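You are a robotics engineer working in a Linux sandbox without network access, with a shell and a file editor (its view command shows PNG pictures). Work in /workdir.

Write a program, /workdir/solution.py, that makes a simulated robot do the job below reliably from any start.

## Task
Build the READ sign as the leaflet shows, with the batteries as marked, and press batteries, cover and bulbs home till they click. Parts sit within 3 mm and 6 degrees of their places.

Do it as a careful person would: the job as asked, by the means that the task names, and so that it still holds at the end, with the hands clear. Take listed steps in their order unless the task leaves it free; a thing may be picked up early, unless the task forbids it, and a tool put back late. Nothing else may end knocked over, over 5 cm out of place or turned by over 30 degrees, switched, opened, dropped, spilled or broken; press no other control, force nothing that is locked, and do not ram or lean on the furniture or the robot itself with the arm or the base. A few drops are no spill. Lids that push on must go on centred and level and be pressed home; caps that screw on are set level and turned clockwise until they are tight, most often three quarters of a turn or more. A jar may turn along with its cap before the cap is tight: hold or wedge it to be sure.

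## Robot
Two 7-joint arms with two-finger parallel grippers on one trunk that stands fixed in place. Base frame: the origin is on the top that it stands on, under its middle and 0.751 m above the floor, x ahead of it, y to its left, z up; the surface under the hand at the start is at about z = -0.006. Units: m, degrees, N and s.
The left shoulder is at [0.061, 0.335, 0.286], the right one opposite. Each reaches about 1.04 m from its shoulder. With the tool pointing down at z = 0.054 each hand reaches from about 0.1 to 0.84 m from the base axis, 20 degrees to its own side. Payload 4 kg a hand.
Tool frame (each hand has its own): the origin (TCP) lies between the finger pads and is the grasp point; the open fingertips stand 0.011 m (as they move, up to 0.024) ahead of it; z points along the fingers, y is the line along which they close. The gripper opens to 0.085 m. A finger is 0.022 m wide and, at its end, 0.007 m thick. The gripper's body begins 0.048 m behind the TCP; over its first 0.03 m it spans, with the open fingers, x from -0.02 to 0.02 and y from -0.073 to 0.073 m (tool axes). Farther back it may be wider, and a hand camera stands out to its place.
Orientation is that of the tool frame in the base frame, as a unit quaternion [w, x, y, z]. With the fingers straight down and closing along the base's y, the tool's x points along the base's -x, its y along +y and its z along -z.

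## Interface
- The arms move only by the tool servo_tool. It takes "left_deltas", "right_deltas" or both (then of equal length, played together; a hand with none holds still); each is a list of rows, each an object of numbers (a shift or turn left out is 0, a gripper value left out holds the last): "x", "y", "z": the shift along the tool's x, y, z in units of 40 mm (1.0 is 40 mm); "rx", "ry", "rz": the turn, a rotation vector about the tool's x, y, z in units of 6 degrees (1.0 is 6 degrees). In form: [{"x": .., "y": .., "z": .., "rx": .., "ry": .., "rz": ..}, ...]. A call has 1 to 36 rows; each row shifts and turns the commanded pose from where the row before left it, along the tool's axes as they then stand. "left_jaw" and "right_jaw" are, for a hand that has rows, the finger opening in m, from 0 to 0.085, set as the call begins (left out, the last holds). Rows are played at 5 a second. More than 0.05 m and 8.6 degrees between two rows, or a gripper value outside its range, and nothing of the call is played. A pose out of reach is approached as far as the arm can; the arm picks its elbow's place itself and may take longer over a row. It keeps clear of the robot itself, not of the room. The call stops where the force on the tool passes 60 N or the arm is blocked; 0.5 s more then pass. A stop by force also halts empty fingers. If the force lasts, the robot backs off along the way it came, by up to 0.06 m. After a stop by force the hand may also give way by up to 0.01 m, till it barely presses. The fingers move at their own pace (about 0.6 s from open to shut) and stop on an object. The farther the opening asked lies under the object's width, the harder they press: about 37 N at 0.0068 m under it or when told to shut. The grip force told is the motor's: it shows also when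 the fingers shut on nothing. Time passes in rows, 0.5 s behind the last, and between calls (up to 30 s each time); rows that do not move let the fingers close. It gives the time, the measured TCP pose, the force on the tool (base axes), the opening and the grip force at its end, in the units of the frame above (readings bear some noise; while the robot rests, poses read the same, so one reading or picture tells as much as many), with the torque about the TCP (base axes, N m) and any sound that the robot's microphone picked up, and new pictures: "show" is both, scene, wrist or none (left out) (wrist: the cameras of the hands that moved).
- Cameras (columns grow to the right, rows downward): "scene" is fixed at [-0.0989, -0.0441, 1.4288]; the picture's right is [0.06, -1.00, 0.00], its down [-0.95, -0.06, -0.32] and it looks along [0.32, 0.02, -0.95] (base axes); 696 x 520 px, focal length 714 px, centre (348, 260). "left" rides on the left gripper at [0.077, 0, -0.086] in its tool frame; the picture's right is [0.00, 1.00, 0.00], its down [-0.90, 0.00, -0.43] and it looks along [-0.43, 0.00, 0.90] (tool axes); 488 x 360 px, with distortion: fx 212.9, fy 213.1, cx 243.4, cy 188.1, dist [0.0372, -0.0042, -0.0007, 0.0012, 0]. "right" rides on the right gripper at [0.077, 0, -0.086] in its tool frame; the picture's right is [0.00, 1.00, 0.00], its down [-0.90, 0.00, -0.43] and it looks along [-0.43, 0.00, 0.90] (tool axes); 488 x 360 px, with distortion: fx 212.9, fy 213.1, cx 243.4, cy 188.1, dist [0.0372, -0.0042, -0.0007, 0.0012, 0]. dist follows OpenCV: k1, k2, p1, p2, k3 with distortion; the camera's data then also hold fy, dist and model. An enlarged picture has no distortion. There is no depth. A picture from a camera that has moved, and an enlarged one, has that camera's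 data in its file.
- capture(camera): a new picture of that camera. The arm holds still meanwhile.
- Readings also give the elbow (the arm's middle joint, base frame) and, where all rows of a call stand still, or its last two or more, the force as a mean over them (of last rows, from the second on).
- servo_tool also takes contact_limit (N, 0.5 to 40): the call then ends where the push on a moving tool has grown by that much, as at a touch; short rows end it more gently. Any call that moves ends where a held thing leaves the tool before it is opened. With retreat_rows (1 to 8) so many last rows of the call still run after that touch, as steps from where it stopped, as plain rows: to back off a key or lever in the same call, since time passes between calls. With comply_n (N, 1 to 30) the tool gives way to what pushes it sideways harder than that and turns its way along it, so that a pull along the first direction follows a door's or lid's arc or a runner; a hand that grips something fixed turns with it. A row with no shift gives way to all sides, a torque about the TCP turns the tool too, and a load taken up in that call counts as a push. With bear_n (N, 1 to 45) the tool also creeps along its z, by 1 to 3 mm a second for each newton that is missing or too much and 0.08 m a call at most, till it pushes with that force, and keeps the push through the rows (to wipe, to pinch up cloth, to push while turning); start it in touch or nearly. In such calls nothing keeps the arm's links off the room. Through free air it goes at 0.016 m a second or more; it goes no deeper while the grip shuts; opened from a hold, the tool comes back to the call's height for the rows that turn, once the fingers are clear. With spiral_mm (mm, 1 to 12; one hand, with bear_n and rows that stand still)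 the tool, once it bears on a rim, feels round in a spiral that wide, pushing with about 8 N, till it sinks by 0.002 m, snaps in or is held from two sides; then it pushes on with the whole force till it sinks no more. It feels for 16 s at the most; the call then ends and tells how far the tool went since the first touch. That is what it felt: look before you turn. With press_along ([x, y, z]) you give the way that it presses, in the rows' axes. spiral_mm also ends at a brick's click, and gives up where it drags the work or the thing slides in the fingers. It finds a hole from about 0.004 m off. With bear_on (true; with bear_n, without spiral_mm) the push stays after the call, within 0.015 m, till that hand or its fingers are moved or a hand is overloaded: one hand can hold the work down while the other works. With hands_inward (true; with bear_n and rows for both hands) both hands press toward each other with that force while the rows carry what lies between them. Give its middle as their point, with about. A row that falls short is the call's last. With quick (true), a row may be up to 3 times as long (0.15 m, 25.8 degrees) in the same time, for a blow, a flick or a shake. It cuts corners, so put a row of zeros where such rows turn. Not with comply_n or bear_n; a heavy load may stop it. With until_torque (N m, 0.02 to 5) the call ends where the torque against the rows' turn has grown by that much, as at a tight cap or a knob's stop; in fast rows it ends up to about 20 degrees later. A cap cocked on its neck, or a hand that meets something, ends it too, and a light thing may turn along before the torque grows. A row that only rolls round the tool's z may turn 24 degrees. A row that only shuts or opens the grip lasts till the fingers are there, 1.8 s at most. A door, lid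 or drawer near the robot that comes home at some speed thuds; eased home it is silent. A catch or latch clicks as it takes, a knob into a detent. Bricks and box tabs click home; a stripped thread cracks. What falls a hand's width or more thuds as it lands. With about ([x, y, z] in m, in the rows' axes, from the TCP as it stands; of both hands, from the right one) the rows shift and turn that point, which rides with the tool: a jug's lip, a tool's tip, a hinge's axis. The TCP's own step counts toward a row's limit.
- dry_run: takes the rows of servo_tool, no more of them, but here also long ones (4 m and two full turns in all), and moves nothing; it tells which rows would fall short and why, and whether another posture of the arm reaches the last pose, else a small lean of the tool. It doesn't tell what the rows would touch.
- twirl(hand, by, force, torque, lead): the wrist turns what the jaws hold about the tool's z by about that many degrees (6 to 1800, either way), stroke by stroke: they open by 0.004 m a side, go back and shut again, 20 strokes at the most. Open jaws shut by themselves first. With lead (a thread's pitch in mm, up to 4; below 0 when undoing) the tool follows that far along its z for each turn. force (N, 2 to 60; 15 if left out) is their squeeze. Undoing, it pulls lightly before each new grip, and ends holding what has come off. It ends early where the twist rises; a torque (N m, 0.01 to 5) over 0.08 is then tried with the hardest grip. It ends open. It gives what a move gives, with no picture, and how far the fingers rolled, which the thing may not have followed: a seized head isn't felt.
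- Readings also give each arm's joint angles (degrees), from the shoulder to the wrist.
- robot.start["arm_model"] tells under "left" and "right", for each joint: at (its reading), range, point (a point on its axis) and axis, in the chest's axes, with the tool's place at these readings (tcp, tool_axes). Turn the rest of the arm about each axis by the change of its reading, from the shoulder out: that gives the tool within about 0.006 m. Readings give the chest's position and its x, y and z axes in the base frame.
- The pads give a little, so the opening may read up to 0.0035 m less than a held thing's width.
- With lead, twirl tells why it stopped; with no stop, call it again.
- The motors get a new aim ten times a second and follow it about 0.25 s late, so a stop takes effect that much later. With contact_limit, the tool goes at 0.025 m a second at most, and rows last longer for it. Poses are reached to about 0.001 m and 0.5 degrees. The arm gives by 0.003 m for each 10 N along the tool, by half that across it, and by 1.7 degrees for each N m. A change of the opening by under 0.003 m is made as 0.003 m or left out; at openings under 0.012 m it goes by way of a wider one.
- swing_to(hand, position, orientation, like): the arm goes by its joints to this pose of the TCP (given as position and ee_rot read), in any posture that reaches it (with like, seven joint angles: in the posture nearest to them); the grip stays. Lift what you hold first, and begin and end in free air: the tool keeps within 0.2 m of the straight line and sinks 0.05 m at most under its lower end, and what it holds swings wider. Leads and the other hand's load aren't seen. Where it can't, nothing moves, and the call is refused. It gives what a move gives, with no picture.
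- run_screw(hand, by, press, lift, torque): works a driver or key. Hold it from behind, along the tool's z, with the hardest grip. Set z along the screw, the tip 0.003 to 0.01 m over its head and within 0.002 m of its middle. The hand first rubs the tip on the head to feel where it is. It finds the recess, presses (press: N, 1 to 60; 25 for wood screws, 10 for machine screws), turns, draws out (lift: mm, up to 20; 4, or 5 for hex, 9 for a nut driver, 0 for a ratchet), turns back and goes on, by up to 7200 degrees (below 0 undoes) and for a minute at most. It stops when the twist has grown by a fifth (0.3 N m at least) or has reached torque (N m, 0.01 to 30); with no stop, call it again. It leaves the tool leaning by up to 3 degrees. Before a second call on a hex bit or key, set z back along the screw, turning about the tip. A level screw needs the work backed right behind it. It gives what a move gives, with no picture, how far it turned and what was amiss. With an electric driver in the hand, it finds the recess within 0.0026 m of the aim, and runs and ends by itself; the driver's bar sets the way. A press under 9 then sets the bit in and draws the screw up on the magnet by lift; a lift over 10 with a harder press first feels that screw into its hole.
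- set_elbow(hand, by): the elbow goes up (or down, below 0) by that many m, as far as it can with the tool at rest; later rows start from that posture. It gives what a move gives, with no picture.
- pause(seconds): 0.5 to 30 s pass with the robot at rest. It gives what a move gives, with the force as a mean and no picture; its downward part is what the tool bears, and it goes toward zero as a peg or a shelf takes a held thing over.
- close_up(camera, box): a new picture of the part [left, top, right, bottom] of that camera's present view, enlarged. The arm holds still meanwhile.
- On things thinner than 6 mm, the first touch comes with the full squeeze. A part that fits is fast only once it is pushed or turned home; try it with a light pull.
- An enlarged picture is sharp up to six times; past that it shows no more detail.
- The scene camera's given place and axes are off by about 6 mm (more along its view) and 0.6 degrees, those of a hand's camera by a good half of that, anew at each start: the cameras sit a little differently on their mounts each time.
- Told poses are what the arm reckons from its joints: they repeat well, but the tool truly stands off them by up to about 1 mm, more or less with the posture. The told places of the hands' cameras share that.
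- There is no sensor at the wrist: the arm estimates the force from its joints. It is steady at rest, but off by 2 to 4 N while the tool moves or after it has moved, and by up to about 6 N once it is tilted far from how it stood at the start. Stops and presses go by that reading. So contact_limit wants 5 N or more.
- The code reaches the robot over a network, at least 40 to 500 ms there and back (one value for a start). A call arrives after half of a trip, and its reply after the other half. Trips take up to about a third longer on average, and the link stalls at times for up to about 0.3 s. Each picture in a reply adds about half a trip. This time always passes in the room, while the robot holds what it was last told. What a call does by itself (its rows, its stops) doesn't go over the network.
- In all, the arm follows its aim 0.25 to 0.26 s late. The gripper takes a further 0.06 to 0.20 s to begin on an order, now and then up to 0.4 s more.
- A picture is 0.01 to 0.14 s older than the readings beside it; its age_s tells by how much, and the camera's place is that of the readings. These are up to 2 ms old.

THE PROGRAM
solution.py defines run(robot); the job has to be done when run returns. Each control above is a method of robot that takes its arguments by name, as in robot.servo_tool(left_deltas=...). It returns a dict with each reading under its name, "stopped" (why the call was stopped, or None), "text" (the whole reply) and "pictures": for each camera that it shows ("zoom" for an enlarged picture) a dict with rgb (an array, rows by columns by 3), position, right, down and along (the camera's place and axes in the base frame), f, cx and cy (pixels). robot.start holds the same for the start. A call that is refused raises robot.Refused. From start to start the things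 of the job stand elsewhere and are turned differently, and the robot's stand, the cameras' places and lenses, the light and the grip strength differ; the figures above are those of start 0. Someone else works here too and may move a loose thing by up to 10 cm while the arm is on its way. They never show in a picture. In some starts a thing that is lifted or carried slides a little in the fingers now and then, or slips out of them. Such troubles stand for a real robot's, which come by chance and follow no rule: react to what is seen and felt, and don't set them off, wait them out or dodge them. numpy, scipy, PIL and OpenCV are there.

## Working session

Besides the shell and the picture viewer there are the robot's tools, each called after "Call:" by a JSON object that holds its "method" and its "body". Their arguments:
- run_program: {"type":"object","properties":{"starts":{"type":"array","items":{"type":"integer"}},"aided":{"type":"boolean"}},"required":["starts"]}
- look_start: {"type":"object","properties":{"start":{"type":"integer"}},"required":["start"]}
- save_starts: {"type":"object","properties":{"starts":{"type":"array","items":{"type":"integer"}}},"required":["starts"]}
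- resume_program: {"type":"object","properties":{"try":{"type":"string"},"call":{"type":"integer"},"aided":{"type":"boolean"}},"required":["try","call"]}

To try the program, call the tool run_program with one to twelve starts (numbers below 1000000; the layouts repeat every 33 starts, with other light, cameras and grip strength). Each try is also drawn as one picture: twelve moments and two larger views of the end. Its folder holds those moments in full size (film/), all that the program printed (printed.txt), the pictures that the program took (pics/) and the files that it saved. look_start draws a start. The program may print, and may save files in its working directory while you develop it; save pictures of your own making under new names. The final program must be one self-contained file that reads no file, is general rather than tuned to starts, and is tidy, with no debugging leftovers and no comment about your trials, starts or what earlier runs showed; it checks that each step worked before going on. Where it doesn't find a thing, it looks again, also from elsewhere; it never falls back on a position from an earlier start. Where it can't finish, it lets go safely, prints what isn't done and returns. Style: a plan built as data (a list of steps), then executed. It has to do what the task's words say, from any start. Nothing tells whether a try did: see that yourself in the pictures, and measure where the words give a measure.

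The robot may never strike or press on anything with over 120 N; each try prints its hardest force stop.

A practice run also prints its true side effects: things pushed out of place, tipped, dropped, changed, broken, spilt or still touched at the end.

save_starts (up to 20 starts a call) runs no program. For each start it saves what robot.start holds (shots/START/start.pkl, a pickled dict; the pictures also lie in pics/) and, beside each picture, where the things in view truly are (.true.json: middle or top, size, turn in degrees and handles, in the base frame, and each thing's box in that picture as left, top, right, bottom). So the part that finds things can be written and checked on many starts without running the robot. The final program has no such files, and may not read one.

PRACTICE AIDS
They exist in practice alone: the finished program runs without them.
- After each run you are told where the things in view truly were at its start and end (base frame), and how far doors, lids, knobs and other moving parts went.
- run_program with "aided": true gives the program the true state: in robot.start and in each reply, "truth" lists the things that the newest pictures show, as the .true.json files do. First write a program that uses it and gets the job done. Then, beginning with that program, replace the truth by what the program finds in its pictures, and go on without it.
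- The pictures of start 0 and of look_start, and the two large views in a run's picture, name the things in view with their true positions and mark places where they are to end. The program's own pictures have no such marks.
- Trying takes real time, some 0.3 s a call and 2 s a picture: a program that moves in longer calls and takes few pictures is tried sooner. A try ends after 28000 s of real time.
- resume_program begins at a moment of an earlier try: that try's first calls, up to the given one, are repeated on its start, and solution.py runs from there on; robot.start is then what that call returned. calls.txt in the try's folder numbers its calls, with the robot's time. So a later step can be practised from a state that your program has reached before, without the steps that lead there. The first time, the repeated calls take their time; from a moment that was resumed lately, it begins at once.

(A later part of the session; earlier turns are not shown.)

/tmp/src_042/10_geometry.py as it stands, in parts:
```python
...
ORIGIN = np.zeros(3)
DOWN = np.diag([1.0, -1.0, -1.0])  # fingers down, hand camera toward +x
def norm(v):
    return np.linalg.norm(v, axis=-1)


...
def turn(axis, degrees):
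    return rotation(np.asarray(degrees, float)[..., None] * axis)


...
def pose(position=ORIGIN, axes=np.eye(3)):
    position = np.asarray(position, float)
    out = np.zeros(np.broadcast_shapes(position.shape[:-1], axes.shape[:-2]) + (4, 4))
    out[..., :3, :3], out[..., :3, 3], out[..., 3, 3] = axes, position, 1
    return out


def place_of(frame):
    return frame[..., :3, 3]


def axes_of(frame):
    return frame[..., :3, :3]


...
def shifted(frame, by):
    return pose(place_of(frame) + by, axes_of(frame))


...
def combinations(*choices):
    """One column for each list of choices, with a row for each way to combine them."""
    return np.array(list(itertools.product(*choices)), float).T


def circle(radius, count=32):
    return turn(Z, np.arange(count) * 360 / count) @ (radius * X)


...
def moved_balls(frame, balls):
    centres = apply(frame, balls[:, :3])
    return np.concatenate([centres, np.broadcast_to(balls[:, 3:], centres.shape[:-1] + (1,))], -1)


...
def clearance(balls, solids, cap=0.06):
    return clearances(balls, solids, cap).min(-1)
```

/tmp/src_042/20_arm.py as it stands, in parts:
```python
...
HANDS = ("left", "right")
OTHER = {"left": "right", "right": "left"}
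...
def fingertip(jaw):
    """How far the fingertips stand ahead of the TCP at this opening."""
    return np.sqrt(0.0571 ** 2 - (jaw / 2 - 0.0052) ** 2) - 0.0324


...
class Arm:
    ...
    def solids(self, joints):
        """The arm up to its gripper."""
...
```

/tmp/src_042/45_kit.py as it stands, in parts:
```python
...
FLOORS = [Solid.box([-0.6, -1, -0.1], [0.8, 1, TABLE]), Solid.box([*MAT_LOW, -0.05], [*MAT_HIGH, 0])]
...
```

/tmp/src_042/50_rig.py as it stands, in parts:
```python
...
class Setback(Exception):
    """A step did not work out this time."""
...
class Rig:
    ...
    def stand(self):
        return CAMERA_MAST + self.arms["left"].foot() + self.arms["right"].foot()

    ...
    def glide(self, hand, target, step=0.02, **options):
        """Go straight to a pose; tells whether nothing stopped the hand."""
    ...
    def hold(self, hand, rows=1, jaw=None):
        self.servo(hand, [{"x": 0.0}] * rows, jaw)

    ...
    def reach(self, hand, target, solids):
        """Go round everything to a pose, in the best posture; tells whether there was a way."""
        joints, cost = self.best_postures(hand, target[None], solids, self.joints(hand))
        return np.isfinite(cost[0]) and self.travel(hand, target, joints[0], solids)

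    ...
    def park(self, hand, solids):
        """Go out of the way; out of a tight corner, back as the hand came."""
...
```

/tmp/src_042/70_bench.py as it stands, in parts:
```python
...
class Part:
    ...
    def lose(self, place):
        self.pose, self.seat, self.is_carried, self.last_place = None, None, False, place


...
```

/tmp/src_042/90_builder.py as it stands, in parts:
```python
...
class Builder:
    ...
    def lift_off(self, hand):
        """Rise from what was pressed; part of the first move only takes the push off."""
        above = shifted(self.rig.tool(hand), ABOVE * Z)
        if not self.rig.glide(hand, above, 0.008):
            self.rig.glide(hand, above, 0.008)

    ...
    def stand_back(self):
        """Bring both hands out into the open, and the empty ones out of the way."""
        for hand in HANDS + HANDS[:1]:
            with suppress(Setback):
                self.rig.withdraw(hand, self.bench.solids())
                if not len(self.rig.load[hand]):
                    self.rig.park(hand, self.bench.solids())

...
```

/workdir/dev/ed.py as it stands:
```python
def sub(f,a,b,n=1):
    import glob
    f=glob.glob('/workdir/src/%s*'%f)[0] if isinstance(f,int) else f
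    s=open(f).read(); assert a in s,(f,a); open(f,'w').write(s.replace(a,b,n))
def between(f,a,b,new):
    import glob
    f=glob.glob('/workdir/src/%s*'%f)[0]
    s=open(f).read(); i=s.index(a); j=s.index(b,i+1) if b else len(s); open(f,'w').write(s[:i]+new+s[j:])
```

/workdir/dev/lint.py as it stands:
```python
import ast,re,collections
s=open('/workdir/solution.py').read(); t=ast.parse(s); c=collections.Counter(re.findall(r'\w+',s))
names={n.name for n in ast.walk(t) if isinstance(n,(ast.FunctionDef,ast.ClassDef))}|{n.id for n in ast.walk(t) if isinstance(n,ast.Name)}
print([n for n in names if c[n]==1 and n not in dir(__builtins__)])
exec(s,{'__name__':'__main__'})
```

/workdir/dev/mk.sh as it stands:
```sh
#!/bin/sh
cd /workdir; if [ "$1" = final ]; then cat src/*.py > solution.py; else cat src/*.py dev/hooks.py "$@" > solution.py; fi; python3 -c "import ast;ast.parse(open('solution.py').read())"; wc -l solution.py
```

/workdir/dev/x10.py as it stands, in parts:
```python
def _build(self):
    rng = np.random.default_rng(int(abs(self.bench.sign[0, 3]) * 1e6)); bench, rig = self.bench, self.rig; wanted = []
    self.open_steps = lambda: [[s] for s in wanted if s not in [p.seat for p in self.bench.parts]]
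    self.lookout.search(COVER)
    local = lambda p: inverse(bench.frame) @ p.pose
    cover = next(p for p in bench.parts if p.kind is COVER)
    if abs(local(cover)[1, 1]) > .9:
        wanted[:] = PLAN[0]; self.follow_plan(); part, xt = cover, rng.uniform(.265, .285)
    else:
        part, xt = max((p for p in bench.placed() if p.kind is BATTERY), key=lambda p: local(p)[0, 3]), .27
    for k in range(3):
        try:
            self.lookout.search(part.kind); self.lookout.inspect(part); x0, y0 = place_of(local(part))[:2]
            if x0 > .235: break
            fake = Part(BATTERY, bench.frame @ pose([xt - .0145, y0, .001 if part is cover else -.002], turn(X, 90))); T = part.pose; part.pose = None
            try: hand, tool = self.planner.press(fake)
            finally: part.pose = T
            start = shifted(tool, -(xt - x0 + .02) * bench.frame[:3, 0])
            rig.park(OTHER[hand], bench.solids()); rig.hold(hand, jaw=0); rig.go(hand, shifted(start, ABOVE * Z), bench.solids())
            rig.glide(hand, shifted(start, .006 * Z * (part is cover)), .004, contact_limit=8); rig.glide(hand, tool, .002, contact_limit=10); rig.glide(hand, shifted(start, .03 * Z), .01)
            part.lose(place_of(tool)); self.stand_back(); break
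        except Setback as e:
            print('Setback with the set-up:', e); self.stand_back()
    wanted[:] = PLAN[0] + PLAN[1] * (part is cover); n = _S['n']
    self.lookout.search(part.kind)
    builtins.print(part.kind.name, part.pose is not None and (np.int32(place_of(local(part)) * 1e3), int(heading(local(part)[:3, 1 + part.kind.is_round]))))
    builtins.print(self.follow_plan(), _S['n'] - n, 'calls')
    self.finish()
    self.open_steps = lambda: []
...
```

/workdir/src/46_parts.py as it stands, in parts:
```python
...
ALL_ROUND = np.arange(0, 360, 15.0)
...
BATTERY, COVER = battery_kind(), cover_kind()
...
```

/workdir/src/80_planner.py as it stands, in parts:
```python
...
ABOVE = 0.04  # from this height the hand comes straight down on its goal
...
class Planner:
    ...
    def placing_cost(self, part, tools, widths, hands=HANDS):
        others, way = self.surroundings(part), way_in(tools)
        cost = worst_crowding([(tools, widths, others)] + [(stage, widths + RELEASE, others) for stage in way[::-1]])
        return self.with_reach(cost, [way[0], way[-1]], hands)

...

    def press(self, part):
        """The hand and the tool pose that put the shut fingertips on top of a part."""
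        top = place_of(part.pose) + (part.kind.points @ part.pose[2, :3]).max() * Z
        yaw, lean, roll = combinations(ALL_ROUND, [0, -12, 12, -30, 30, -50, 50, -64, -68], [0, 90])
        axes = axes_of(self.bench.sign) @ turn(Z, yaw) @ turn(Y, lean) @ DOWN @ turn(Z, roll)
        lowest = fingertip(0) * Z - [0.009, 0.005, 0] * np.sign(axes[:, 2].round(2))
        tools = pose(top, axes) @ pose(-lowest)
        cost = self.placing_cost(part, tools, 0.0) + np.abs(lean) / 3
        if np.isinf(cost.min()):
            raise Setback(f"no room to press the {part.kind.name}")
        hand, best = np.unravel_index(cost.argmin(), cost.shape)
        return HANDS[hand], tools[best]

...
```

```bash
cd /workdir && export OMP_NUM_THREADS=1; dev/lg 9 | grep -v "swing\|measure\|review\|track\|discover" | tail -62 | cut -c1-200
```

```text
 #233 servo r t688 [364.6 7.5 67.3] F[2.1, -0.1, 0.4] w28.4 
 lower -> 0.0085 0s
 goal_for S34 <right lean 50/47 w29+30 tip[-0.1 -8.7 5.6] c24.5> . . 0.0024 -> . 0s
 #234 servo r t690 [363.8 7.5 79.2] F[1.1, -1.1, -1.5] w28.4 
 fit_held S35 cover <fit [31 14 26]/[44 50 47]> in tool [-0.4 -0.1 0.1] [-0.3 1.5 0.3] sign 0.97 [-0.1 -0.2] 0.00 1s
 goal_for S36 <right lean 50/45 w29+30 tip[-0.1 -9.3 5.4] c24.5> . . 0.0024 -> . 0s
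 #246 servo r t772 [363.3 5.6 79.3] F[2.2, -1.5, -1.9] w28.4 
 lower <right lean 50/45 w29+30 tip[-0.1 -9.3 5.4] c24.5>
 #247 servo r t775 [363.7 5.8 69.7] F[1.3, -0.7, 0.5] w28.4 TOUCH
 #248 servo r t776 [363.7 5.8 69.7] F[1.5, -0.9, 0.4] w28.4 
 lower -> 0.0106 0s
 #249 servo r t782 [364.1 3.2 59.7] F[2.5, -1.2, -0.2] w28.4 {'bear_n': 6, 'spiral_mm': 2} STOP stopped in row 2 (right hand): it sank and bears again, or is held from two sides {'the right tool went 
 #250 servo r t784 [364.2 3.3 59.6] F[0.4, -3.1, 13.9] w28.4 {'bear_n': 14} 
 #251 servo r t787 [364.2 3.4 59.5] F[2.2, -1.7, 23.2] w28.4 {'bear_n': 24} 
 #252 servo r t789 [364.2 3.5 59.4] F[0.4, -3.3, 30.9] w28.8 {'bear_n': 33} 
 #253 servo r t791 [364.2 3.5 59.3] F[2.4, -1.7, 30.8] w28.8 {'bear_n': 33} 
 let_go <right lean 50/45 w29+30 tip[-0.1 -9.3 5.4] c24.5>
 #254 servo r t793 [364.2 3.4 59.3] F[1.5, -1.0, -1.5] w34.6 {'right_jaw': 0.034} 
 #255 servo r t794 [364.2 3.4 59.4] F[2.0, -1.0, -1.3] w34.6 {'comply_n': 20} 
 #256 servo r t797 [364.4 3. 94.6] F[1.8, 0.0, -1.0] w34.6 
work_on seat2
 inspect <cover [364.2 -4.1 37.1] z[ 0 -111]>
 press <cover [364.4 -3.4 42. ] z[ 5 -89]> seat2
 press S40 <cover [364.2 -1.1 36.9] z[0 0]> -> . 0s
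 #266 servo r t822 [359.7 29. 169.9] F[-2.2, 0.7, -2.2] w0.0 {'right_jaw': 0.0} 
 #268 servo r t830 [364.1 -0.6 77.2] F[-0.1, -0.1, 1.1] w0.0 TOUCH
 #269 servo r t832 [364.2 -0.4 76.9] F[-4.3, -5.1, 20.8] w0.0 {'bear_n': 20} 
 #270 servo r t834 [364.1 -0.5 76.8] F[-4.3, -5.1, 33.6] w0.0 {'bear_n': 33} 
 #271 servo r t837 [364.1 -0.6 76.7] F[-3.5, -3.6, 45.8] w0.0 {'bear_n': 45} 
 #272 servo r t839 [364.1 -0.7 76.7] F[-0.6, 0.0, 44.0] w0.0 {'bear_n': 45} 
 #273 servo r t841 [364.1 -0.7 76.7] F[-1.1, -0.6, 46.0] w0.0 {'bear_n': 45} 
 #274 servo r t844 [364.3 -0.7 77.3] F[-0.7, -0.5, 3.6] w0.0 STOP stopped in row 10 (right hand): the force on the tool passed its limit at 62 N (the readings are from after the stop)
 #275 servo r t846 [364.1 -1. 116.1] F[-0.6, -0.6, -1.5] w0.0
work_on seat2
 inspect <cover [364.2 -1.1 36.9] z[0 0]>
 move S44 <cover [363.7 -4.6 42. ] z[ 5 -93]> . . -> <right lean 0/5 w29+12 tip[ 0. -0.4 -5. ] c3.0> 0s
 pick <right lean 0/5 w29+12 tip[ 0. -0.4 -5. ] c3.0>
 #285 servo r t870 [360.1 32.2 170.3] F[-1.6, 0.1, -2.4] w41.0 {'right_jaw': 0.041}
 #289 servo r t881 [363.4 -4.6 75.8] F[-0.1, 0.2, -0.6] w41.0
 #290 servo r t883 [363.6 -4.3 60.9] F[0.6, -0.7, -0.8] w41.0
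 #291 servo r t885 [363.5 -4.4 61. ] F[0.4, 0.5, 0.6] w28.4 {'right_jaw': 0.0}
 #292 servo r t886 [363.5 -4.7 75.7] F[-0.3, -0.1, -1.0] w28.4
 #293 servo r t889 [363.6 -4.8 125.9] F[0.5, -0.3, -1.0] w28.4
 insert <right lean 0/5 w29+12 tip[ 0. -0.4 -5. ] c3.0>
 goal_for S46 <right lean 0/5 w29+12 tip[ 0. -0.4 -5. ] c3.0> . . 0.0024 -> . 0s
 #296 servo r t901 [364.3 -2.9 75.6] F[-0.2, 0.1, -0.2] w28.4
 fit_held S47 cover <fit [71 65 50]/[85 81 88]> in tool [ 0.1 -0. -0.1] [-0.3 -0.3 0.1] sign 1.00 [-0. -0.] 0.01 1s
 goal_for S48 <right lean 0/4 w29+12 tip[-0. -0.7 -4.8] c3.0> . . 0.0024 -> . 0s
 #308 servo r t930 [364.4 -2.8 75.9] F[0.3, 1.6, -0.5] w28.4
 lower <right lean 0/4 w29+12 tip[-0. -0.7 -4.8] c3.0>
 #309 servo r t934 [364.3 -2.1 56.9] F[0.4, 0.8, 1.1] w28.4 TOUCH
 #310 servo r t936 [364.5 -2.1 56.9] F[0.4, 0.8, 1.0] w28.4
 lower -> 0.0010 0s
 #311 servo r t938 [364.8 -2. 56.6] F[-2.0, -2.4, 13.9] w28.4 {'bear_n': 14}
 #312 servo r t940 [364.4 -2.6 55.6] F[-1.6, -2.5, 22.5] w28.4 {'bear_n': 24} {'heard': 'snap'
 let_go <right lean 0/4 w29+12 tip[-0. -0.7 -4.8] c3.0>
 #313 servo r t942 [364.3 -2.6 55.6] F[0.7, 0.6, -0.8] w34.6 {'right_jaw': 0.034}
 #314 servo r t943 [364.4 -2.6 55.7] F[0.6, 0.6, -0.8] w34.6 {'comply_n': 20}
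 #315 servo r t945 [364.1 -2.2 90.6] F[1.3, 0.3, -1.0] w34.6
finish 
 #316 servo r t946 [363.7 -2.3 95.4] F[-0.5, -0.1, -0.3] w34.6
PRINT The sign is built.
```

```bash
cd /workdir && export OMP_NUM_THREADS=1
python3 - <<'E'
exec(open('dev/ed.py').read())
between(80,"    def press(self, part):",None,'''    def press(self, part, shift=ORIGIN):
        """The hand and the tool pose that put the shut fingertips on top of a part, with room to go by a shift."""
        top = place_of(part.pose) + (part.kind.points @ part.pose[2, :3]).max() * Z
        top -= shift / 4 * part.kind.is_round  # a round part rolls along the fingertips
        yaw, lean, roll = combinations(ALL_ROUND, [0, -12, 12, -30, 30, -50, 50, -58, -64, -68], [0, 90])
        axes = axes_of(self.bench.sign) @ turn(Z, yaw) @ turn(Y, lean) @ DOWN @ turn(Z, roll)
        lowest = fingertip(0) * Z - [0.009, 0.005, 0] * np.sign(axes[:, 2].round(2))
        tools = pose(top, axes) @ pose(-lowest)
        cost = np.maximum(self.placing_cost(part, tools, 0.0),
                          self.placing_cost(part, shifted(tools, shift), 0.0)) + np.abs(lean) / 3
        if np.isinf(cost.min()):
            raise Setback(f"no room to press the {part.kind.name}")
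        hand, best = np.unravel_index(cost.argmin(), cost.shape)
        return HANDS[hand], tools[best]

    def drag(self, part):
        """The same, with the shift along the bench that gives the part most room, or else goes toward the sign."""
        things, shifts = self.bench.solids(part)[len(FLOORS):] + self.rig.stand(), circle(0.018, 16)
        room = sum(clearance(moved_balls(shifted(part.pose, share * shifts + lift * Z), part.kind.balls), things)
                   for share, lift in ((0.3, 0), (0.6, 0), (1, 0), (1, 0.09), (1, 0.16)))
        remoteness = norm(place_of(part.pose) + shifts - place_of(self.bench.sign))
        for shift in shifts[np.argsort(remoteness / 10 - room)]:
            with suppress(Setback):
                return *self.press(part, shift), shift
        raise Setback(f"no room to take hold of the {part.kind.name}")
''')
sub('dev/x10.py',open('dev/x10.py').read().split("            if x0 > .235: break\n")[1].split("        except Setback")[0],'''            x = x0 - .028 if part is cover else x0 - .02 - .025 * abs(local(part)[0, 2]); T = part.pose; part.pose = None
            while x < xt - .016:
                d = min(.03, xt - .0145 - x) * bench.frame[:3, 0]
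                try: hand, tool = self.planner.press(Part(BATTERY, shifted(bench.frame @ pose([x, y0, -.002 + .003 * (part is cover)], turn(X, 90)), d / 4)), d)
                except Setback: break
                rig.park(OTHER[hand], bench.solids()); rig.hold(hand, jaw=0)
                if not rig.reach(hand, shifted(tool, ABOVE * Z), bench.solids()): break
                rig.glide(hand, tool, .004, contact_limit=8); rig.glide(hand, shifted(tool, d), .002, contact_limit=10); self.lift_off(hand); x += .025
            part.lose(place_of(T) + .05 * X); self.stand_back(); break
''')
E
dev/mk.sh dev/x10.py; awk 'length>120' src/*.py; sed -n 10,32p dev/x10.py | cut -c1-150
(timeout 400 python3 dev/moved.py battery "[5,15,10,25,30]" "(.26,.29)" > /tmp/m1.txt 2>&1 &) ; timeout 400 python3 dev/moved.py cover "[23,25,30,9,15,29,31,16]" "(.26,.29)" > /tmp/m2.txt 2>&1; sleep 30; cat /tmp/m1.txt /tmp/m2.txt
```

```text
2482 solution.py
    else:
        part, xt = max((p for p in bench.placed() if p.kind is BATTERY), key=lambda p: local(p)[0, 3]), .27
    for k in range(3):
        try:
            self.lookout.search(part.kind); self.lookout.inspect(part); x0, y0 = place_of(local(part))[:2]
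            if x0 > .235: break
            x = x0 - .028 if part is cover else x0 - .02 - .025 * abs(local(part)[0, 2]); T = part.pose; part.pose = None
            while x < xt - .016:
                d = min(.03, xt - .0145 - x) * bench.frame[:3, 0]
                try: hand, tool = self.planner.press(Part(BATTERY, shifted(bench.frame @ pose([x, y0, -.002 + .003 * (part is cover)], turn(X, 90)), d
                except Setback: break
                rig.park(OTHER[hand], bench.solids()); rig.hold(hand, jaw=0)
                if not rig.reach(hand, shifted(tool, ABOVE * Z), bench.solids()): break
                rig.glide(hand, tool, .004, contact_limit=8); rig.glide(hand, shifted(tool, d), .002, contact_limit=10); self.lift_off(hand); x += .02
            part.lose(place_of(T) + .05 * X); self.stand_back(); break
        except Setback as e:
            print('Setback with the set-up:', e); self.stand_back()
    wanted[:] = PLAN[0] + PLAN[1] * (part is cover); n = _S['n']
    self.lookout.search(part.kind)
    builtins.print(part.kind.name, part.pose is not None and (np.int32(place_of(local(part)) * 1e3), int(heading(local(part)[:3, 1 + part.kind.is_roun
    builtins.print(self.follow_plan(), _S['n'] - n, 'calls')
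    self.finish()
    self.open_steps = lambda: []
5 154s battery@[281 110   0] h19 DRAG64,88 DRAG64,-91 DRAG64,88 DRAG64,-91 DRAG64,88 DRAG64,-91 DRAG64,88 DRAG64,-91 DRAG64,88 DRAG64,-91 LOOP
23 34s cover@[ 280 -188    3] h-101 DRAG68,-176 DRAG64,-176 stage:r59/59 c34 r0/0 c3
25 16s cover@[264  88   2] h92 DRAG64,-177 l59/59 c44
30 16s cover@[273 -64   2] h96 DRAG68,-176 r59/59 c35
9 16s cover@[ 280 -152    3] h-79 DRAG68,-178 r59/59 c39
15 31s cover@[288 -15   2] h101 DRAG68,178 DRAG64,178 l59/60 c33
29 18s cover@[ 287 -101    3] h-74 DRAG68,152 r59/59 c48
31 32s cover@[ 276 -145    2] h-89 DRAG68,-178 DRAG58,-178 r59/59 c40
16 49s cover@[285 -94   3] h84 DRAG68,178 DRAG63,178 DRAG58,178 l50/50 c36
```

Call:
{"method": "run_program", "body": {"starts": [228,15,17,9,4]}}

```text
start 228: the program ran to its end; ended at 1123 s after 432 calls; force stops 0; side effects: none; picture: runs/044_start228/film.png
truly, at the start (base frame, m): teal letter middle [0.37, -0.235, 0.049], turned -93.0 degrees; yellow letter middle [0.364, -0.335, 0.049], turned -93.0 degrees; purple letter middle [0.265, -0.229, 0.049], turned -93.0 degrees; pink letter middle [0.26, -0.329, 0.049], turned -93.0 degrees; rechargeable battery middle [0.504, 0.198, 0.008], turned -11.0 degrees; rechargeable battery middle [0.436, 0.177, 0.008], turned -122.0 degrees; battery cover middle [0.51, -0.071, 0.008], turned 87.0 degrees; pink bulb middle [0.233, 0.432, 0.011], turned 47.0 degrees; pink bulb middle [0.469, 0.373, 0.011], turned 53.0 degrees; yellow bulb middle [0.159, 0.242, 0.004], turned 63.0 degrees; yellow bulb middle [0.201, 0.379, 0.004], turned -115.0 degrees; teal bulb middle [0.403, 0.244, 0.011], turned -148.0 degrees; teal bulb middle [0.423, 0.318, 0.011],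 turned 68.0 degrees; purple bulb middle [0.171, 0.114, 0.004], turned -179.0 degrees; purple bulb middle [0.422, 0.37, 0.011], turned 31.0 degrees; wing nut middle [0.568, 0.039, 0.136], turned -93.0 degrees
truly, at the end (base frame, m): teal letter middle [0.37, -0.235, 0.049], turned -93.0 degrees; yellow letter middle [0.365, -0.335, 0.049], turned -93.0 degrees; purple letter middle [0.265, -0.229, 0.049], turned -93.0 degrees; pink letter middle [0.26, -0.329, 0.049], turned -93.0 degrees; rechargeable battery middle [0.347, -0.021, 0.036], turned -93.0 degrees; rechargeable battery middle [0.35, 0.043, 0.036], turned -93.0 degrees; battery cover middle [0.349, 0.011, 0.04], turned 87.0 degrees; pink bulb middle [0.233, 0.431, 0.011], turned 47.0 degrees; pink bulb middle [0.469, 0.373, 0.011], turned 53.0 degrees; yellow bulb middle [0.159, 0.242, 0.004], turned 63.0 degrees; yellow bulb middle [0.201, 0.379, 0.004], turned -115.0 degrees; teal bulb middle [0.403, 0.244, 0.011], turned -148.0 degrees; teal bulb middle [0.423, 0.318, 0.011], turned 68.0 degrees; purple bulb middle [0.171, 0.114, 0.004], turned -179.0 degrees; purple bulb middle [0.422, 0.37, 0.011], turned 31.0 degrees; purple t-shirt middle [0.342, 0.576, 0.038], its own corners (two of the hem, then the upper outer ends) [[0.345, 0.482, -0.003], [0.324, 0.588, -0.004], [0.466, 0.489, 0.006], [0.279, 0.511, -0.005]], the middle of its top edge [0.38, 0.685, -0.002], 12% lying open
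cover (array([282, -71,   3], dtype=int32), -95)
True 234 calls
The sign is built.
real 1612 s, cpu 251 s, 3 setbacks | #298 cover: no clear way for the right arm | #313 cover: no clear way for the right arm | #375 cover: it does not go into its seat the way that it is held

start 15: the program ran to its end; ended at 768 s after 313 calls; force stops 0; side effects: none; picture: runs/044_start15/film.png
truly, at the start (base frame, m): teal letter middle [0.405, -0.269, 0.054], turned -88.0 degrees; yellow letter middle [0.408, -0.369, 0.054], turned -88.0 degrees; purple letter middle [0.3, -0.272, 0.054], turned -88.0 degrees; pink letter middle [0.303, -0.372, 0.054], turned -88.0 degrees; rechargeable battery middle [0.431, -0.045, 0.014], turned -152.0 degrees; rechargeable battery middle [0.504, 0.088, 0.014], turned -123.0 degrees; battery cover middle [0.522, -0.086, 0.016], turned 108.0 degrees; pink bulb middle [0.342, 0.302, 0.029], turned -88.0 degrees; pink bulb middle [0.164, 0.096, 0.009], turned 142.0 degrees; yellow bulb middle [0.195, 0.375, 0.011], turned -141.0 degrees; yellow bulb middle [0.233, 0.237, 0.017], turned 43.0 degrees; teal bulb middle [0.458, 0.233, 0.017], turned 98.0 degrees; teal bulb middle [0.417, 0.336, 0.017], turned -169.0 degrees; purple bulb middle [0.397, 0.399, 0.016], turned 152.0 degrees; purple bulb middle [0.397, 0.253, 0.017], turned 61.0 degrees; wing nut middle [0.579, 0.022, 0.141], turned -88.0 degrees
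truly, at the end (base frame, m): teal letter middle [0.405, -0.269, 0.054], turned -88.0 degrees; yellow letter middle [0.408, -0.369, 0.054], turned -88.0 degrees; purple letter middle [0.3, -0.272, 0.054], turned -88.0 degrees; pink letter middle [0.303, -0.372, 0.054], turned -88.0 degrees; rechargeable battery middle [0.361, 0.007, 0.042], turned -89.0 degrees; rechargeable battery middle [0.363, -0.057, 0.042], turned -88.0 degrees; battery cover middle [0.362, -0.025, 0.045], turned 92.0 degrees; pink bulb middle [0.342, 0.302, 0.029], turned -88.0 degrees; pink bulb middle [0.164, 0.096, 0.009], turned 142.0 degrees; yellow bulb middle [0.195, 0.375, 0.011], turned -141.0 degrees; yellow bulb middle [0.233, 0.237, 0.017], turned 43.0 degrees; teal bulb middle [0.458, 0.233, 0.017], turned 98.0 degrees; teal bulb middle [0.417, 0.336, 0.017], turned -169.0 degrees; purple bulb middle [0.397, 0.399, 0.016], turned 152.0 degrees; purple bulb middle [0.397, 0.253, 0.017], turned 61.0 degrees; purple t-shirt middle [0.307, 0.537, 0.043], its own corners (two of the hem, then the upper outer ends) [[0.317, 0.444, 0.003], [0.287, 0.547, 0.001], [0.438, 0.461, 0.011], [0.249, 0.467, 0.0]], the middle of its top edge [0.335, 0.649, 0.004], 12% lying open
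cover (array([280, -60,   2], dtype=int32), 100)
True 115 calls
The sign is built.
real 1099 s, cpu 139 s, 0 setbacks

start 17: the program ran to its end; ended at 903 s after 353 calls; force stops 0; side effects: none; picture: runs/044_start17/film.png
truly, at the start (base frame, m): teal letter middle [0.381, -0.299, 0.052], turned -88.0 degrees; yellow letter middle [0.385, -0.399, 0.052], turned -88.0 degrees; purple letter middle [0.276, -0.303, 0.052], turned -88.0 degrees; pink letter middle [0.28, -0.403, 0.052], turned -88.0 degrees; rechargeable battery middle [0.392, 0.116, 0.012], turned 54.0 degrees; rechargeable battery middle [0.397, -0.02, 0.012], turned -126.0 degrees; battery cover middle [0.485, -0.156, 0.015], turned -79.0 degrees; pink bulb middle [0.39, 0.341, 0.014], turned -134.0 degrees; pink bulb middle [0.365, 0.295, 0.014], turned -167.0 degrees; yellow bulb middle [0.439, 0.259, 0.014], turned -50.0 degrees; yellow bulb middle [0.155, 0.332, 0.007], turned -87.0 degrees; teal bulb middle [0.398, 0.205, 0.014], turned 45.0 degrees; teal bulb middle [0.153, 0.369, 0.007], turned 156.0 degrees; purple bulb middle [0.366, 0.246, 0.014], turned 83.0 degrees; leaflet middle [0.656, 0.063, 0.35], turned -80.0 degrees; wing nut middle [0.552, -0.007, 0.139], turned -88.0 degrees
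truly, at the end (base frame, m): teal letter middle [0.381, -0.299, 0.052], turned -88.0 degrees; yellow letter middle [0.385, -0.399, 0.052], turned -88.0 degrees; purple letter middle [0.276, -0.303, 0.052], turned -88.0 degrees; pink letter middle [0.28, -0.403, 0.052], turned -88.0 degrees; rechargeable battery middle [0.337, -0.087, 0.04], turned -87.0 degrees; rechargeable battery middle [0.334, -0.024, 0.04], turned -88.0 degrees; battery cover middle [0.336, -0.055, 0.043], turned -88.0 degrees; pink bulb middle [0.39, 0.341, 0.014], turned -134.0 degrees; pink bulb middle [0.365, 0.295, 0.014], turned -167.0 degrees; yellow bulb middle [0.439, 0.259, 0.014], turned -50.0 degrees; yellow bulb middle [0.155, 0.332, 0.007], turned -87.0 degrees; teal bulb middle [0.398, 0.206, 0.014], turned 45.0 degrees; teal bulb middle [0.153, 0.369, 0.007], turned 156.0 degrees; purple bulb middle [0.366, 0.246, 0.014], turned 83.0 degrees; purple bulb middle [0.193, 0.196, 0.014], turned 60.0 degrees; purple t-shirt middle [0.274, 0.506, 0.041], its own corners (two of the hem, then the upper outer ends) [[0.286, 0.413, 0.0], [0.255, 0.516, -0.001], [0.407, 0.431, 0.009], [0.218, 0.435, -0.002]], the middle of its top edge [0.302, 0.618, 0.001], 12% lying open
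cover (array([ 281, -106,    0], dtype=int32), 91)
True 126 calls
The sign is built.
real 1242 s, cpu 152 s, 0 setbacks

start 9: the program ran to its end; ended at 1008 s after 342 calls; force stops 0; side effects: none; picture: runs/044_start9/film.png
truly, at the start (base frame, m): teal letter middle [0.393, -0.248, 0.046], turned -92.0 degrees; yellow letter middle [0.39, -0.348, 0.046], turned -92.0 degrees; purple letter middle [0.288, -0.245, 0.046], turned -92.0 degrees; pink letter middle [0.285, -0.345, 0.046], turned -92.0 degrees; rechargeable battery middle [0.419, 0.038, 0.006], turned 91.0 degrees; rechargeable battery middle [0.51, 0.128, 0.006], turned 9.0 degrees; battery cover middle [0.499, -0.177, 0.009], turned -91.0 degrees; pink bulb middle [0.244, 0.425, 0.008], turned 51.0 degrees; pink bulb middle [0.494, 0.305, 0.009], turned -6.0 degrees; yellow bulb middle [0.169, 0.347, 0.002], turned 54.0 degrees; yellow bulb middle [0.455, 0.265, 0.009], turned 80.0 degrees; teal bulb middle [0.291, 0.231, 0.021], turned -92.0 degrees; teal bulb middle [0.406, 0.258, 0.009], turned 80.0 degrees; purple bulb middle [0.401, 0.415, 0.009], turned -23.0 degrees; purple bulb middle [0.218, 0.222, 0.004], turned -124.0 degrees; leaflet middle [0.687, -0.109, 0.345], turned -98.0 degrees
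truly, at the end (base frame, m): teal letter middle [0.393, -0.248, 0.046], turned -92.0 degrees; yellow letter middle [0.39, -0.348, 0.046], turned -92.0 degrees; purple letter middle [0.288, -0.245, 0.046], turned -92.0 degrees; pink letter middle [0.285, -0.345, 0.046], turned -92.0 degrees; rechargeable battery middle [0.365, 0.03, 0.034], turned -92.0 degrees; rechargeable battery middle [0.364, -0.034, 0.034], turned -92.0 degrees; battery cover middle [0.364, -0.002, 0.038], turned 89.0 degrees; pink bulb middle [0.244, 0.425, 0.008], turned 51.0 degrees; pink bulb middle [0.494, 0.305, 0.009], turned -6.0 degrees; yellow bulb middle [0.169, 0.347, 0.002], turned 54.0 degrees; yellow bulb middle [0.455, 0.265, 0.009], turned 80.0 degrees; teal bulb middle [0.291, 0.231, 0.021], turned -92.0 degrees; teal bulb middle [0.406, 0.258, 0.009], turned 80.0 degrees; purple bulb middle [0.401, 0.415, 0.009], turned -22.0 degrees; purple bulb middle [0.218, 0.222, 0.004], turned -124.0 degrees; purple t-shirt middle [0.343, 0.563, 0.036], its own corners (two of the hem, then the upper outer ends) [[0.348, 0.469, -0.005], [0.324, 0.574, -0.007], [0.469, 0.479, 0.004], [0.281, 0.496, -0.007]], the middle of its top edge [0.378, 0.672, -0.004], 12% lying open
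cover (array([ 275, -173,    0], dtype=int32), 91)
True 140 calls
The sign is built.
real 1421 s, cpu 151 s, 1 setbacks | #280 cover: it does not go into its seat the way that it is held

start 4: the program ran to its end; ended at 4395 s after 2152 calls; force stops 0; side effects: none; picture: runs/044_start4/film.png
truly, at the start (base frame, m): teal letter middle [0.37, -0.352, 0.054], turned -86.0 degrees; yellow letter middle [0.376, -0.452, 0.054], turned -86.0 degrees; purple letter middle [0.265, -0.359, 0.054], turned -86.0 degrees; pink letter middle [0.271, -0.458, 0.054], turned -86.0 degrees; rechargeable battery middle [0.458, -0.1, 0.014], turned 109.0 degrees; rechargeable battery middle [0.419, 0.038, 0.014], turned -153.0 degrees; battery cover middle [0.458, -0.205, 0.017], turned -41.0 degrees; pink bulb middle [0.421, 0.157, 0.017], turned 73.0 degrees; pink bulb middle [0.108, 0.138, 0.009], turned -22.0 degrees; yellow bulb middle [0.38, 0.274, 0.017], turned -140.0 degrees; yellow bulb middle [0.165, 0.249, 0.017], turned 30.0 degrees; teal bulb middle [0.399, 0.21, 0.017], turned 160.0 degrees; teal bulb middle [0.13, 0.275, 0.009], turned -175.0 degrees; purple bulb middle [0.331, 0.295, 0.017], turned 117.0 degrees; purple bulb middle [0.351, 0.13, 0.017], turned -123.0 degrees; leaflet middle [0.648, -0.135, 0.352], turned -91.0 degrees
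truly, at the end (base frame, m): teal letter middle [0.37, -0.352, 0.054], turned -86.0 degrees; yellow letter middle [0.376, -0.452, 0.054], turned -86.0 degrees; purple letter middle [0.265, -0.359, 0.054], turned -86.0 degrees; pink letter middle [0.272, -0.458, 0.054], turned -86.0 degrees; rechargeable battery middle [0.66, -0.062, 0.007], turned 101.0 degrees; rechargeable battery middle [0.318, -0.078, 0.042], turned -86.0 degrees; battery cover middle [0.458, -0.205, 0.017], turned -41.0 degrees; pink bulb middle [0.421, 0.156, 0.017], turned 71.0 degrees; pink bulb middle [0.108, 0.138, 0.009], turned -22.0 degrees; yellow bulb middle [0.38, 0.274, 0.017], turned -142.0 degrees; yellow bulb middle [0.165, 0.249, 0.017], turned 30.0 degrees; teal bulb middle [0.399, 0.21, 0.017], turned 158.0 degrees; teal bulb middle [0.13, 0.275, 0.009], turned -175.0 degrees; purple bulb middle [0.331, 0.295, 0.017], turned 115.0 degrees; purple bulb middle [0.351, 0.13, 0.017], turned -124.0 degrees; purple t-shirt middle [0.247, 0.451, 0.043], its own corners (two of the hem, then the upper outer ends) [[0.261, 0.357, 0.003], [0.227, 0.46, 0.001], [0.38, 0.378, 0.011], [0.191, 0.378, 0.001]], the middle of its top edge [0.272, 0.563, 0.004], 12% lying open
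battery False
False 2041 calls
The sign is built.
real 4740 s, cpu 208 s, 16 setbacks | #591 battery: it is nowhere to be seen | #695 battery: it is nowhere to be seen | #799 battery: it is nowhere to be seen | #903 battery: it is nowhere to be seen | #1007 battery: it is nowhere to be seen
```

```bash
cd /workdir && dev/lg 228 | grep -v "measure\|review\|track\|discover" | awk '/#284 /,/#400 /' | grep -v "swing" | cut -c1-170 | head -70; for s in 15 17 9; do dev/lg $s | grep -A7 "^ *drag <" | grep "drag\|servo" | cut -c1-130; done
```

```text
 #284 servo r t670 [525. -72.5 33.7] F[4.7, -4.4, 5.7] w0.0 {'bear_n': 5} 
 #285 servo r t671 [525.2 -72.8 71.6] F[2.0, -4.1, -0.7] w0.0 
work_on seat2
 inspect <cover [550.8 -73.3 4.9] z[ 0 -178]>
 move S54 <cover [542.9 -73.5 4.9] z[ 0 -12]> . . -> <right lean 59/59 w29+40 tip[ 0. -42. 2.3] c46.8> 2s
 pick <right lean 59/59 w29+40 tip[ 0. -42. 2.3] c46.8>
 #298 servo r t714 [ 456.4 -105.2 176.5] F[1.6, -3.4, -0.7] w69.6 {'right_jaw': 0.0694} 
 go failed S55
PRINT Setback with the cover: no clear way for the right arm
work_on seat2
 inspect <cover [542.9 -73.5 4.9] z[ 0 -12]>
 move S59 <cover [543.3 -73.6 4.9] z[ 0 -8]> . . -> <right lean 59/59 w29+40 tip[ -0. -42. 2.2] c50.8> 2s
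 pick <right lean 59/59 w29+40 tip[ -0. -42. 2.2] c50.8>
 #313 servo r t769 [458.6 -39.6 182.7] F[2.4, -0.3, 0.6] w69.6 {'right_jaw': 0.0694} 
 go failed S60
PRINT Setback with the cover: no clear way for the right arm
work_on seat2
 inspect <cover [543.3 -73.6 4.9] z[ 0 -8]>
 move S64 <cover [543.5 -73.7 4.9] z[ 0 165]> . . -> None 2s
 make_way <cover [543.5 -73.7 4.9] z[ 0 165]> seat2
 move S65 <cover [543.5 -73.7 4.9] z[ 0 165]> . . -> None 2s
 move S66 <cover [543.5 -73.7 4.9] z[ 0 165]> . . -> None 2s
 move S67 <cover [543.5 -73.7 4.9] z[ 0 165]> . . -> None 2s
 move S68 <cover [543.5 -73.7 4.9] z[ 0 165]> . . -> None 2s
 move S69 <cover [543.5 -73.7 4.9] z[ 0 165]> . . -> None 2s
 drag <cover [543.5 -73.7 4.9] z[ 0 165]>
 press S71 <cover [543.5 -73.7 4.9] z[ 0 165]> . -> . 0s
 drag S70 <cover [543.5 -73.7 4.9] z[ 0 165]> -> . 0s
 #330 servo l t849 [270. 559.7 300.3] F[0.8, -0.2, 0.9] w0.0 {'left_jaw': 0.0} 
 #333 servo l t867 [528.3 -77.2 36.3] F[-0.5, -0.3, 6.3] w0.0 
 #334 servo l t870 [510. -76.6 36.3] F[2.8, 0.1, 5.3] w0.0 {'bear_n': 5} 
 #335 servo l t872 [510.4 -76.4 76.8] F[-0.5, -0.2, 3.8] w0.0 
work_on seat2
 inspect <cover [534.5 -73.7 4.9] z[ 0 165]>
 move S75 <cover [527. -73.5 4.9] z[ 0 -1]> . . -> <right lean 59/59 w29+40 tip[-0. 38.7 3.9] c37.9> 2s
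 pick <right lean 59/59 w29+40 tip[-0. 38.7 3.9] c37.9>
 #350 servo r t927 [ 450.3 -104.4 182.9] F[-0.4, -1.5, -0.3] w69.6 {'right_jaw': 0.0694} 
 #355 servo r t937 [522.2 -16.2 35.7] F[3.6, -1.9, 2.4] w69.6 
 #356 servo r t939 [522.1 -15.6 20.6] F[4.4, -2.9, 1.3] w69.6 
 #357 servo r t941 [522.2 -16. 21.7] F[4.0, -3.4, 4.6] w30.0 {'right_jaw': 0.0} 
 #358 servo r t942 [521.8 -16.2 35.2] F[3.7, -1.3, 0.9] w30.0 
 #359 servo r t945 [499.3 20.4 60.5] F[4.4, -2.0, 0.4] w30.0 
 insert <right lean 59/59 w29+40 tip[-0. 38.7 3.9] c37.9>
 goal_for S77 <right lean 59/59 w29+40 tip[-0. 38.7 3.9] c37.9> . . 0.0024 -> . 0s
 #360 servo r t947 [487.6 38.9 72.4] F[4.8, -2.2, 0.6] w30.0 
 #364 servo r t960 [344.6 -46.8 75.5] F[0.5, -2.6, -3.2] w29.6 
 fit_held S78 cover <fit [28 56 43]/[ 89 126 107]> in tool [ 5.3 7.3 11.3] [-7. -0.4 -4.2] sign 0.98 [ 0.3 -0.7] 0.12 1s
 goal_for S79 <right lean 59/60 w29+40 tip[ 2.9 51.6 5.5] c37.9> . . 0.0024 -> None 0s
PRINT Setback with the cover: it does not go into its seat the way that it is held
 #376 servo r t982 [345.2 -47.1 95.5] F[-1.3, -4.6, -5.8] w29.6 
 #377 servo r t982 [345.2 -47.1 95.1] F[-1.3, -4.6, -5.9] w29.6 
lay_down <right lean 59/60 w29+40 tip[ 2.9 51.6 5.5] c37.9> .
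 goal_for S80 <right lean 59/60 w29+40 tip[ 2.9 51.6 5.5] c37.9> . . 0.0020 -> . 0s
 lower <right lean 59/30 w29+40 tip[ 2.9 51.6 5.5] c37.9>
 #380 servo r t1003 [136.1 171.5 131.2] F[0.7, -0.5, 1.5] w29.6 
 lower -> -0.0005 0s
 let_go <right lean 59/30 w29+40 tip[ 2.9 51.6 5.5] c37.9>
 #381 servo r t1005 [136. 171.4 131.1] F[0.5, 0.2, -2.7] w34.4 {'right_jaw': 0.0346} 
 #382 servo r t1006 [136. 171.4 131.2] F[0.4, 0.3, -2.7] w34.4 {'comply_n': 20} 
 #383 servo r t1008 [156.7 175.8 166.2] F[0.2, 0.2, -2.0] w34.4 
work_on seat2
 inspect <cover [120.7 163.6 58.9] z[90 26]>
 move S84 <cover [119.8 164.1 59.4] z[90 21]> . . -> <left lean 59/30 w29+12 tip[-0. -5.5 -2.6] c7.9> 1s
 pick <left lean 59/30 w29+12 tip[-0. -5.5 -2.6] c7.9>
 #395 servo l t1040 [194.5 219.4 172.5] F[-1.0, -0.5, -0.5] w41.1 {'left_jaw': 0.041} 
 #399 servo l t1050 [136.7 171.2 81. ] F[-0.2, -0.6, -0.5] w41.1 
 #400 servo l t1052 [136.8 171.4 65.7] F[-0.8, 0.5, -1.4] w41.1 
 drag <cover [593.1 -77.1 9.4] z[ 0 10]>
 drag S36 <cover [593.1 -77.1 9.4] z[ 0 10]> -> . 0s
 #219 servo l t484 [269.7 560.2 300. ] F[-0.1, -1.1, 0.6] w0.0 {'left_jaw': 0.0} 
 drag <cover [577.1 -77.9 9.4] z[ 0 23]>
 drag S47 <cover [577.1 -77.9 9.4] z[ 0 23]> -> . 0s
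 #243 servo l t584 [270.3 559.6 299.4] F[-0.2, -0.8, 1.2] w0.0 {'left_jaw': 0.0} 
 drag <cover [ 569.4 -151.5 7.8] z[ 0 -178]>
 drag S43 <cover [ 569.4 -151.5 7.8] z[ 0 -178]> -> . 0s
 #246 servo l t594 [270.6 559.8 300. ] F[-1.3, 0.6, 0.7] w0.0 {'left_jaw': 0.0} 
 drag <cover [ 552.6 -151.1 7.8] z[0 3]>
 drag S54 <cover [ 552.6 -151.1 7.8] z[0 3]> -> . 0s
 #269 servo l t693 [270.5 560.1 299.9] F[0.2, 1.5, 2.2] w0.0 {'left_jaw': 0.0} 
 drag <cover [ 583.8 -179.5 1.8] z[0 1]>
 drag S36 <cover [ 583.8 -179.5 1.8] z[0 1]> -> . 0s
 #214 servo r t610 [ 490.6 -213. 171.4] F[1.6, 1.6, -1.0] w0.0 {'right_jaw': 0.0} 
 drag <cover [ 567. -179.3 1.8] z[ 0 -8]>
 drag S47 <cover [ 567. -179.3 1.8] z[ 0 -8]> -> . 0s
 #235 servo l t702 [269.6 559.8 300.2] F[0.0, 1.0, 0.2] w0.0 {'left_jaw': 0.0} 
 #238 servo l t721 [ 551.5 -178.9 33.2] F[-0.8, 1.0, 5.0] w0.0 
```

```bash
cd /workdir && dev/mk.sh final && awk 'length>120' solution.py && python3 dev/lint.py; cp solution.py dev/final_045.py; diff dev/final_042.py solution.py; sed -n 1,22p solution.py; grep -n "open(\|pickle\|import time\|truth" solution.py
```

```text
2353 solution.py
['__post_init__', '__getitem__']
677,678c677,679
<                 [Pinch(y * Y, across, 2 * half @ across, cost + 30 * abs(y))
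<                  for y in (0, -0.022, 0.022, -0.045, 0.045) for across, cost in ((X, 0), (Z, 1))],
---
>                 [Pinch(y * Y + z * Z, across, 2 * half @ across, cost + 30 * abs(y))
>                  for y in (0, -0.022, 0.022, -0.045, 0.045)
>                  for z, across, cost in ((0, X, 0), (0, Z, 1), (0.004, X, 12))],
2070,2071c2071,2072
<     def press(self, part):
<         """The hand and the tool pose that put the shut fingertips on top of a part."""
---
>     def press(self, part, shift=ORIGIN):
>         """The hand and the tool pose that put the shut fingertips on top of a part, with room to go by a shift."""
2073c2074,2075
<         yaw, lean, roll = combinations(ALL_ROUND, [0, -12, 12, -30, 30, -50, 50], [0, 90])
---
>         top -= shift / 4 * part.kind.is_round  # a round part rolls along the fingertips
>         yaw, lean, roll = combinations(ALL_ROUND, [0, -12, 12, -30, 30, -50, 50, -58, -64, -68], [0, 90])
2077c2079,2080
<         cost = self.placing_cost(part, tools, 0.0) + np.abs(lean) / 3
---
>         cost = np.maximum(self.placing_cost(part, tools, 0.0),
>                           self.placing_cost(part, shifted(tools, shift), 0.0)) + np.abs(lean) / 3
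2084,2085c2087
<         """The same, with the shift along the bench that gives the part most room."""
<         hand, tool = self.press(part)
---
>         """The same, with the shift along the bench that gives the part most room, or else goes toward the sign."""
2088,2095c2090,2095
<                    for share, lift in ((0.3, 0), (0.6, 0), (1, 0), (1, 0.09)))
<         starts = shifted(tool, -shifts / 4 * part.kind.is_round)  # a round part rolls along the fingertips
<         cost = crowding(starts, 0.0, things) + crowding(shifted(starts, shifts), 0.0, things) - 500 * room
<         if np.isinf(cost.min()):
<             raise Setback(f"no grip suits the {part.kind.name}")
<         return hand, starts[cost.argmin()], shifts[cost.argmin()]
< 
< 
---
>                    for share, lift in ((0.3, 0), (0.6, 0), (1, 0), (1, 0.09), (1, 0.16)))
>         remoteness = norm(place_of(part.pose) + shifts - place_of(self.bench.sign))
>         for shift in shifts[np.argsort(remoteness / 10 - room)]:
>             with suppress(Setback):
>                 return *self.press(part, shift), shift
>         raise Setback(f"no room to take hold of the {part.kind.name}")
"""Builds the READ sign: batteries, cover, letters and bulbs, in the leaflet's order.

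Lengths are in m, angles in degrees, forces in N. A pose is a 4 x 4 matrix; most
functions also take stacks of poses.
"""
import copy
import itertools
from contextlib import suppress
from dataclasses import dataclass, field, replace

import cv2
import numpy as np
from scipy import ndimage
from scipy.optimize import least_squares
from scipy.sparse.csgraph import dijkstra
from scipy.spatial.transform import Rotation

# ---------------------------------------------------------------- geometry

X, Y, Z = np.eye(3)
ORIGIN = np.zeros(3)
DOWN = np.diag([1.0, -1.0, -1.0])  # fingers down, hand camera toward +x
```

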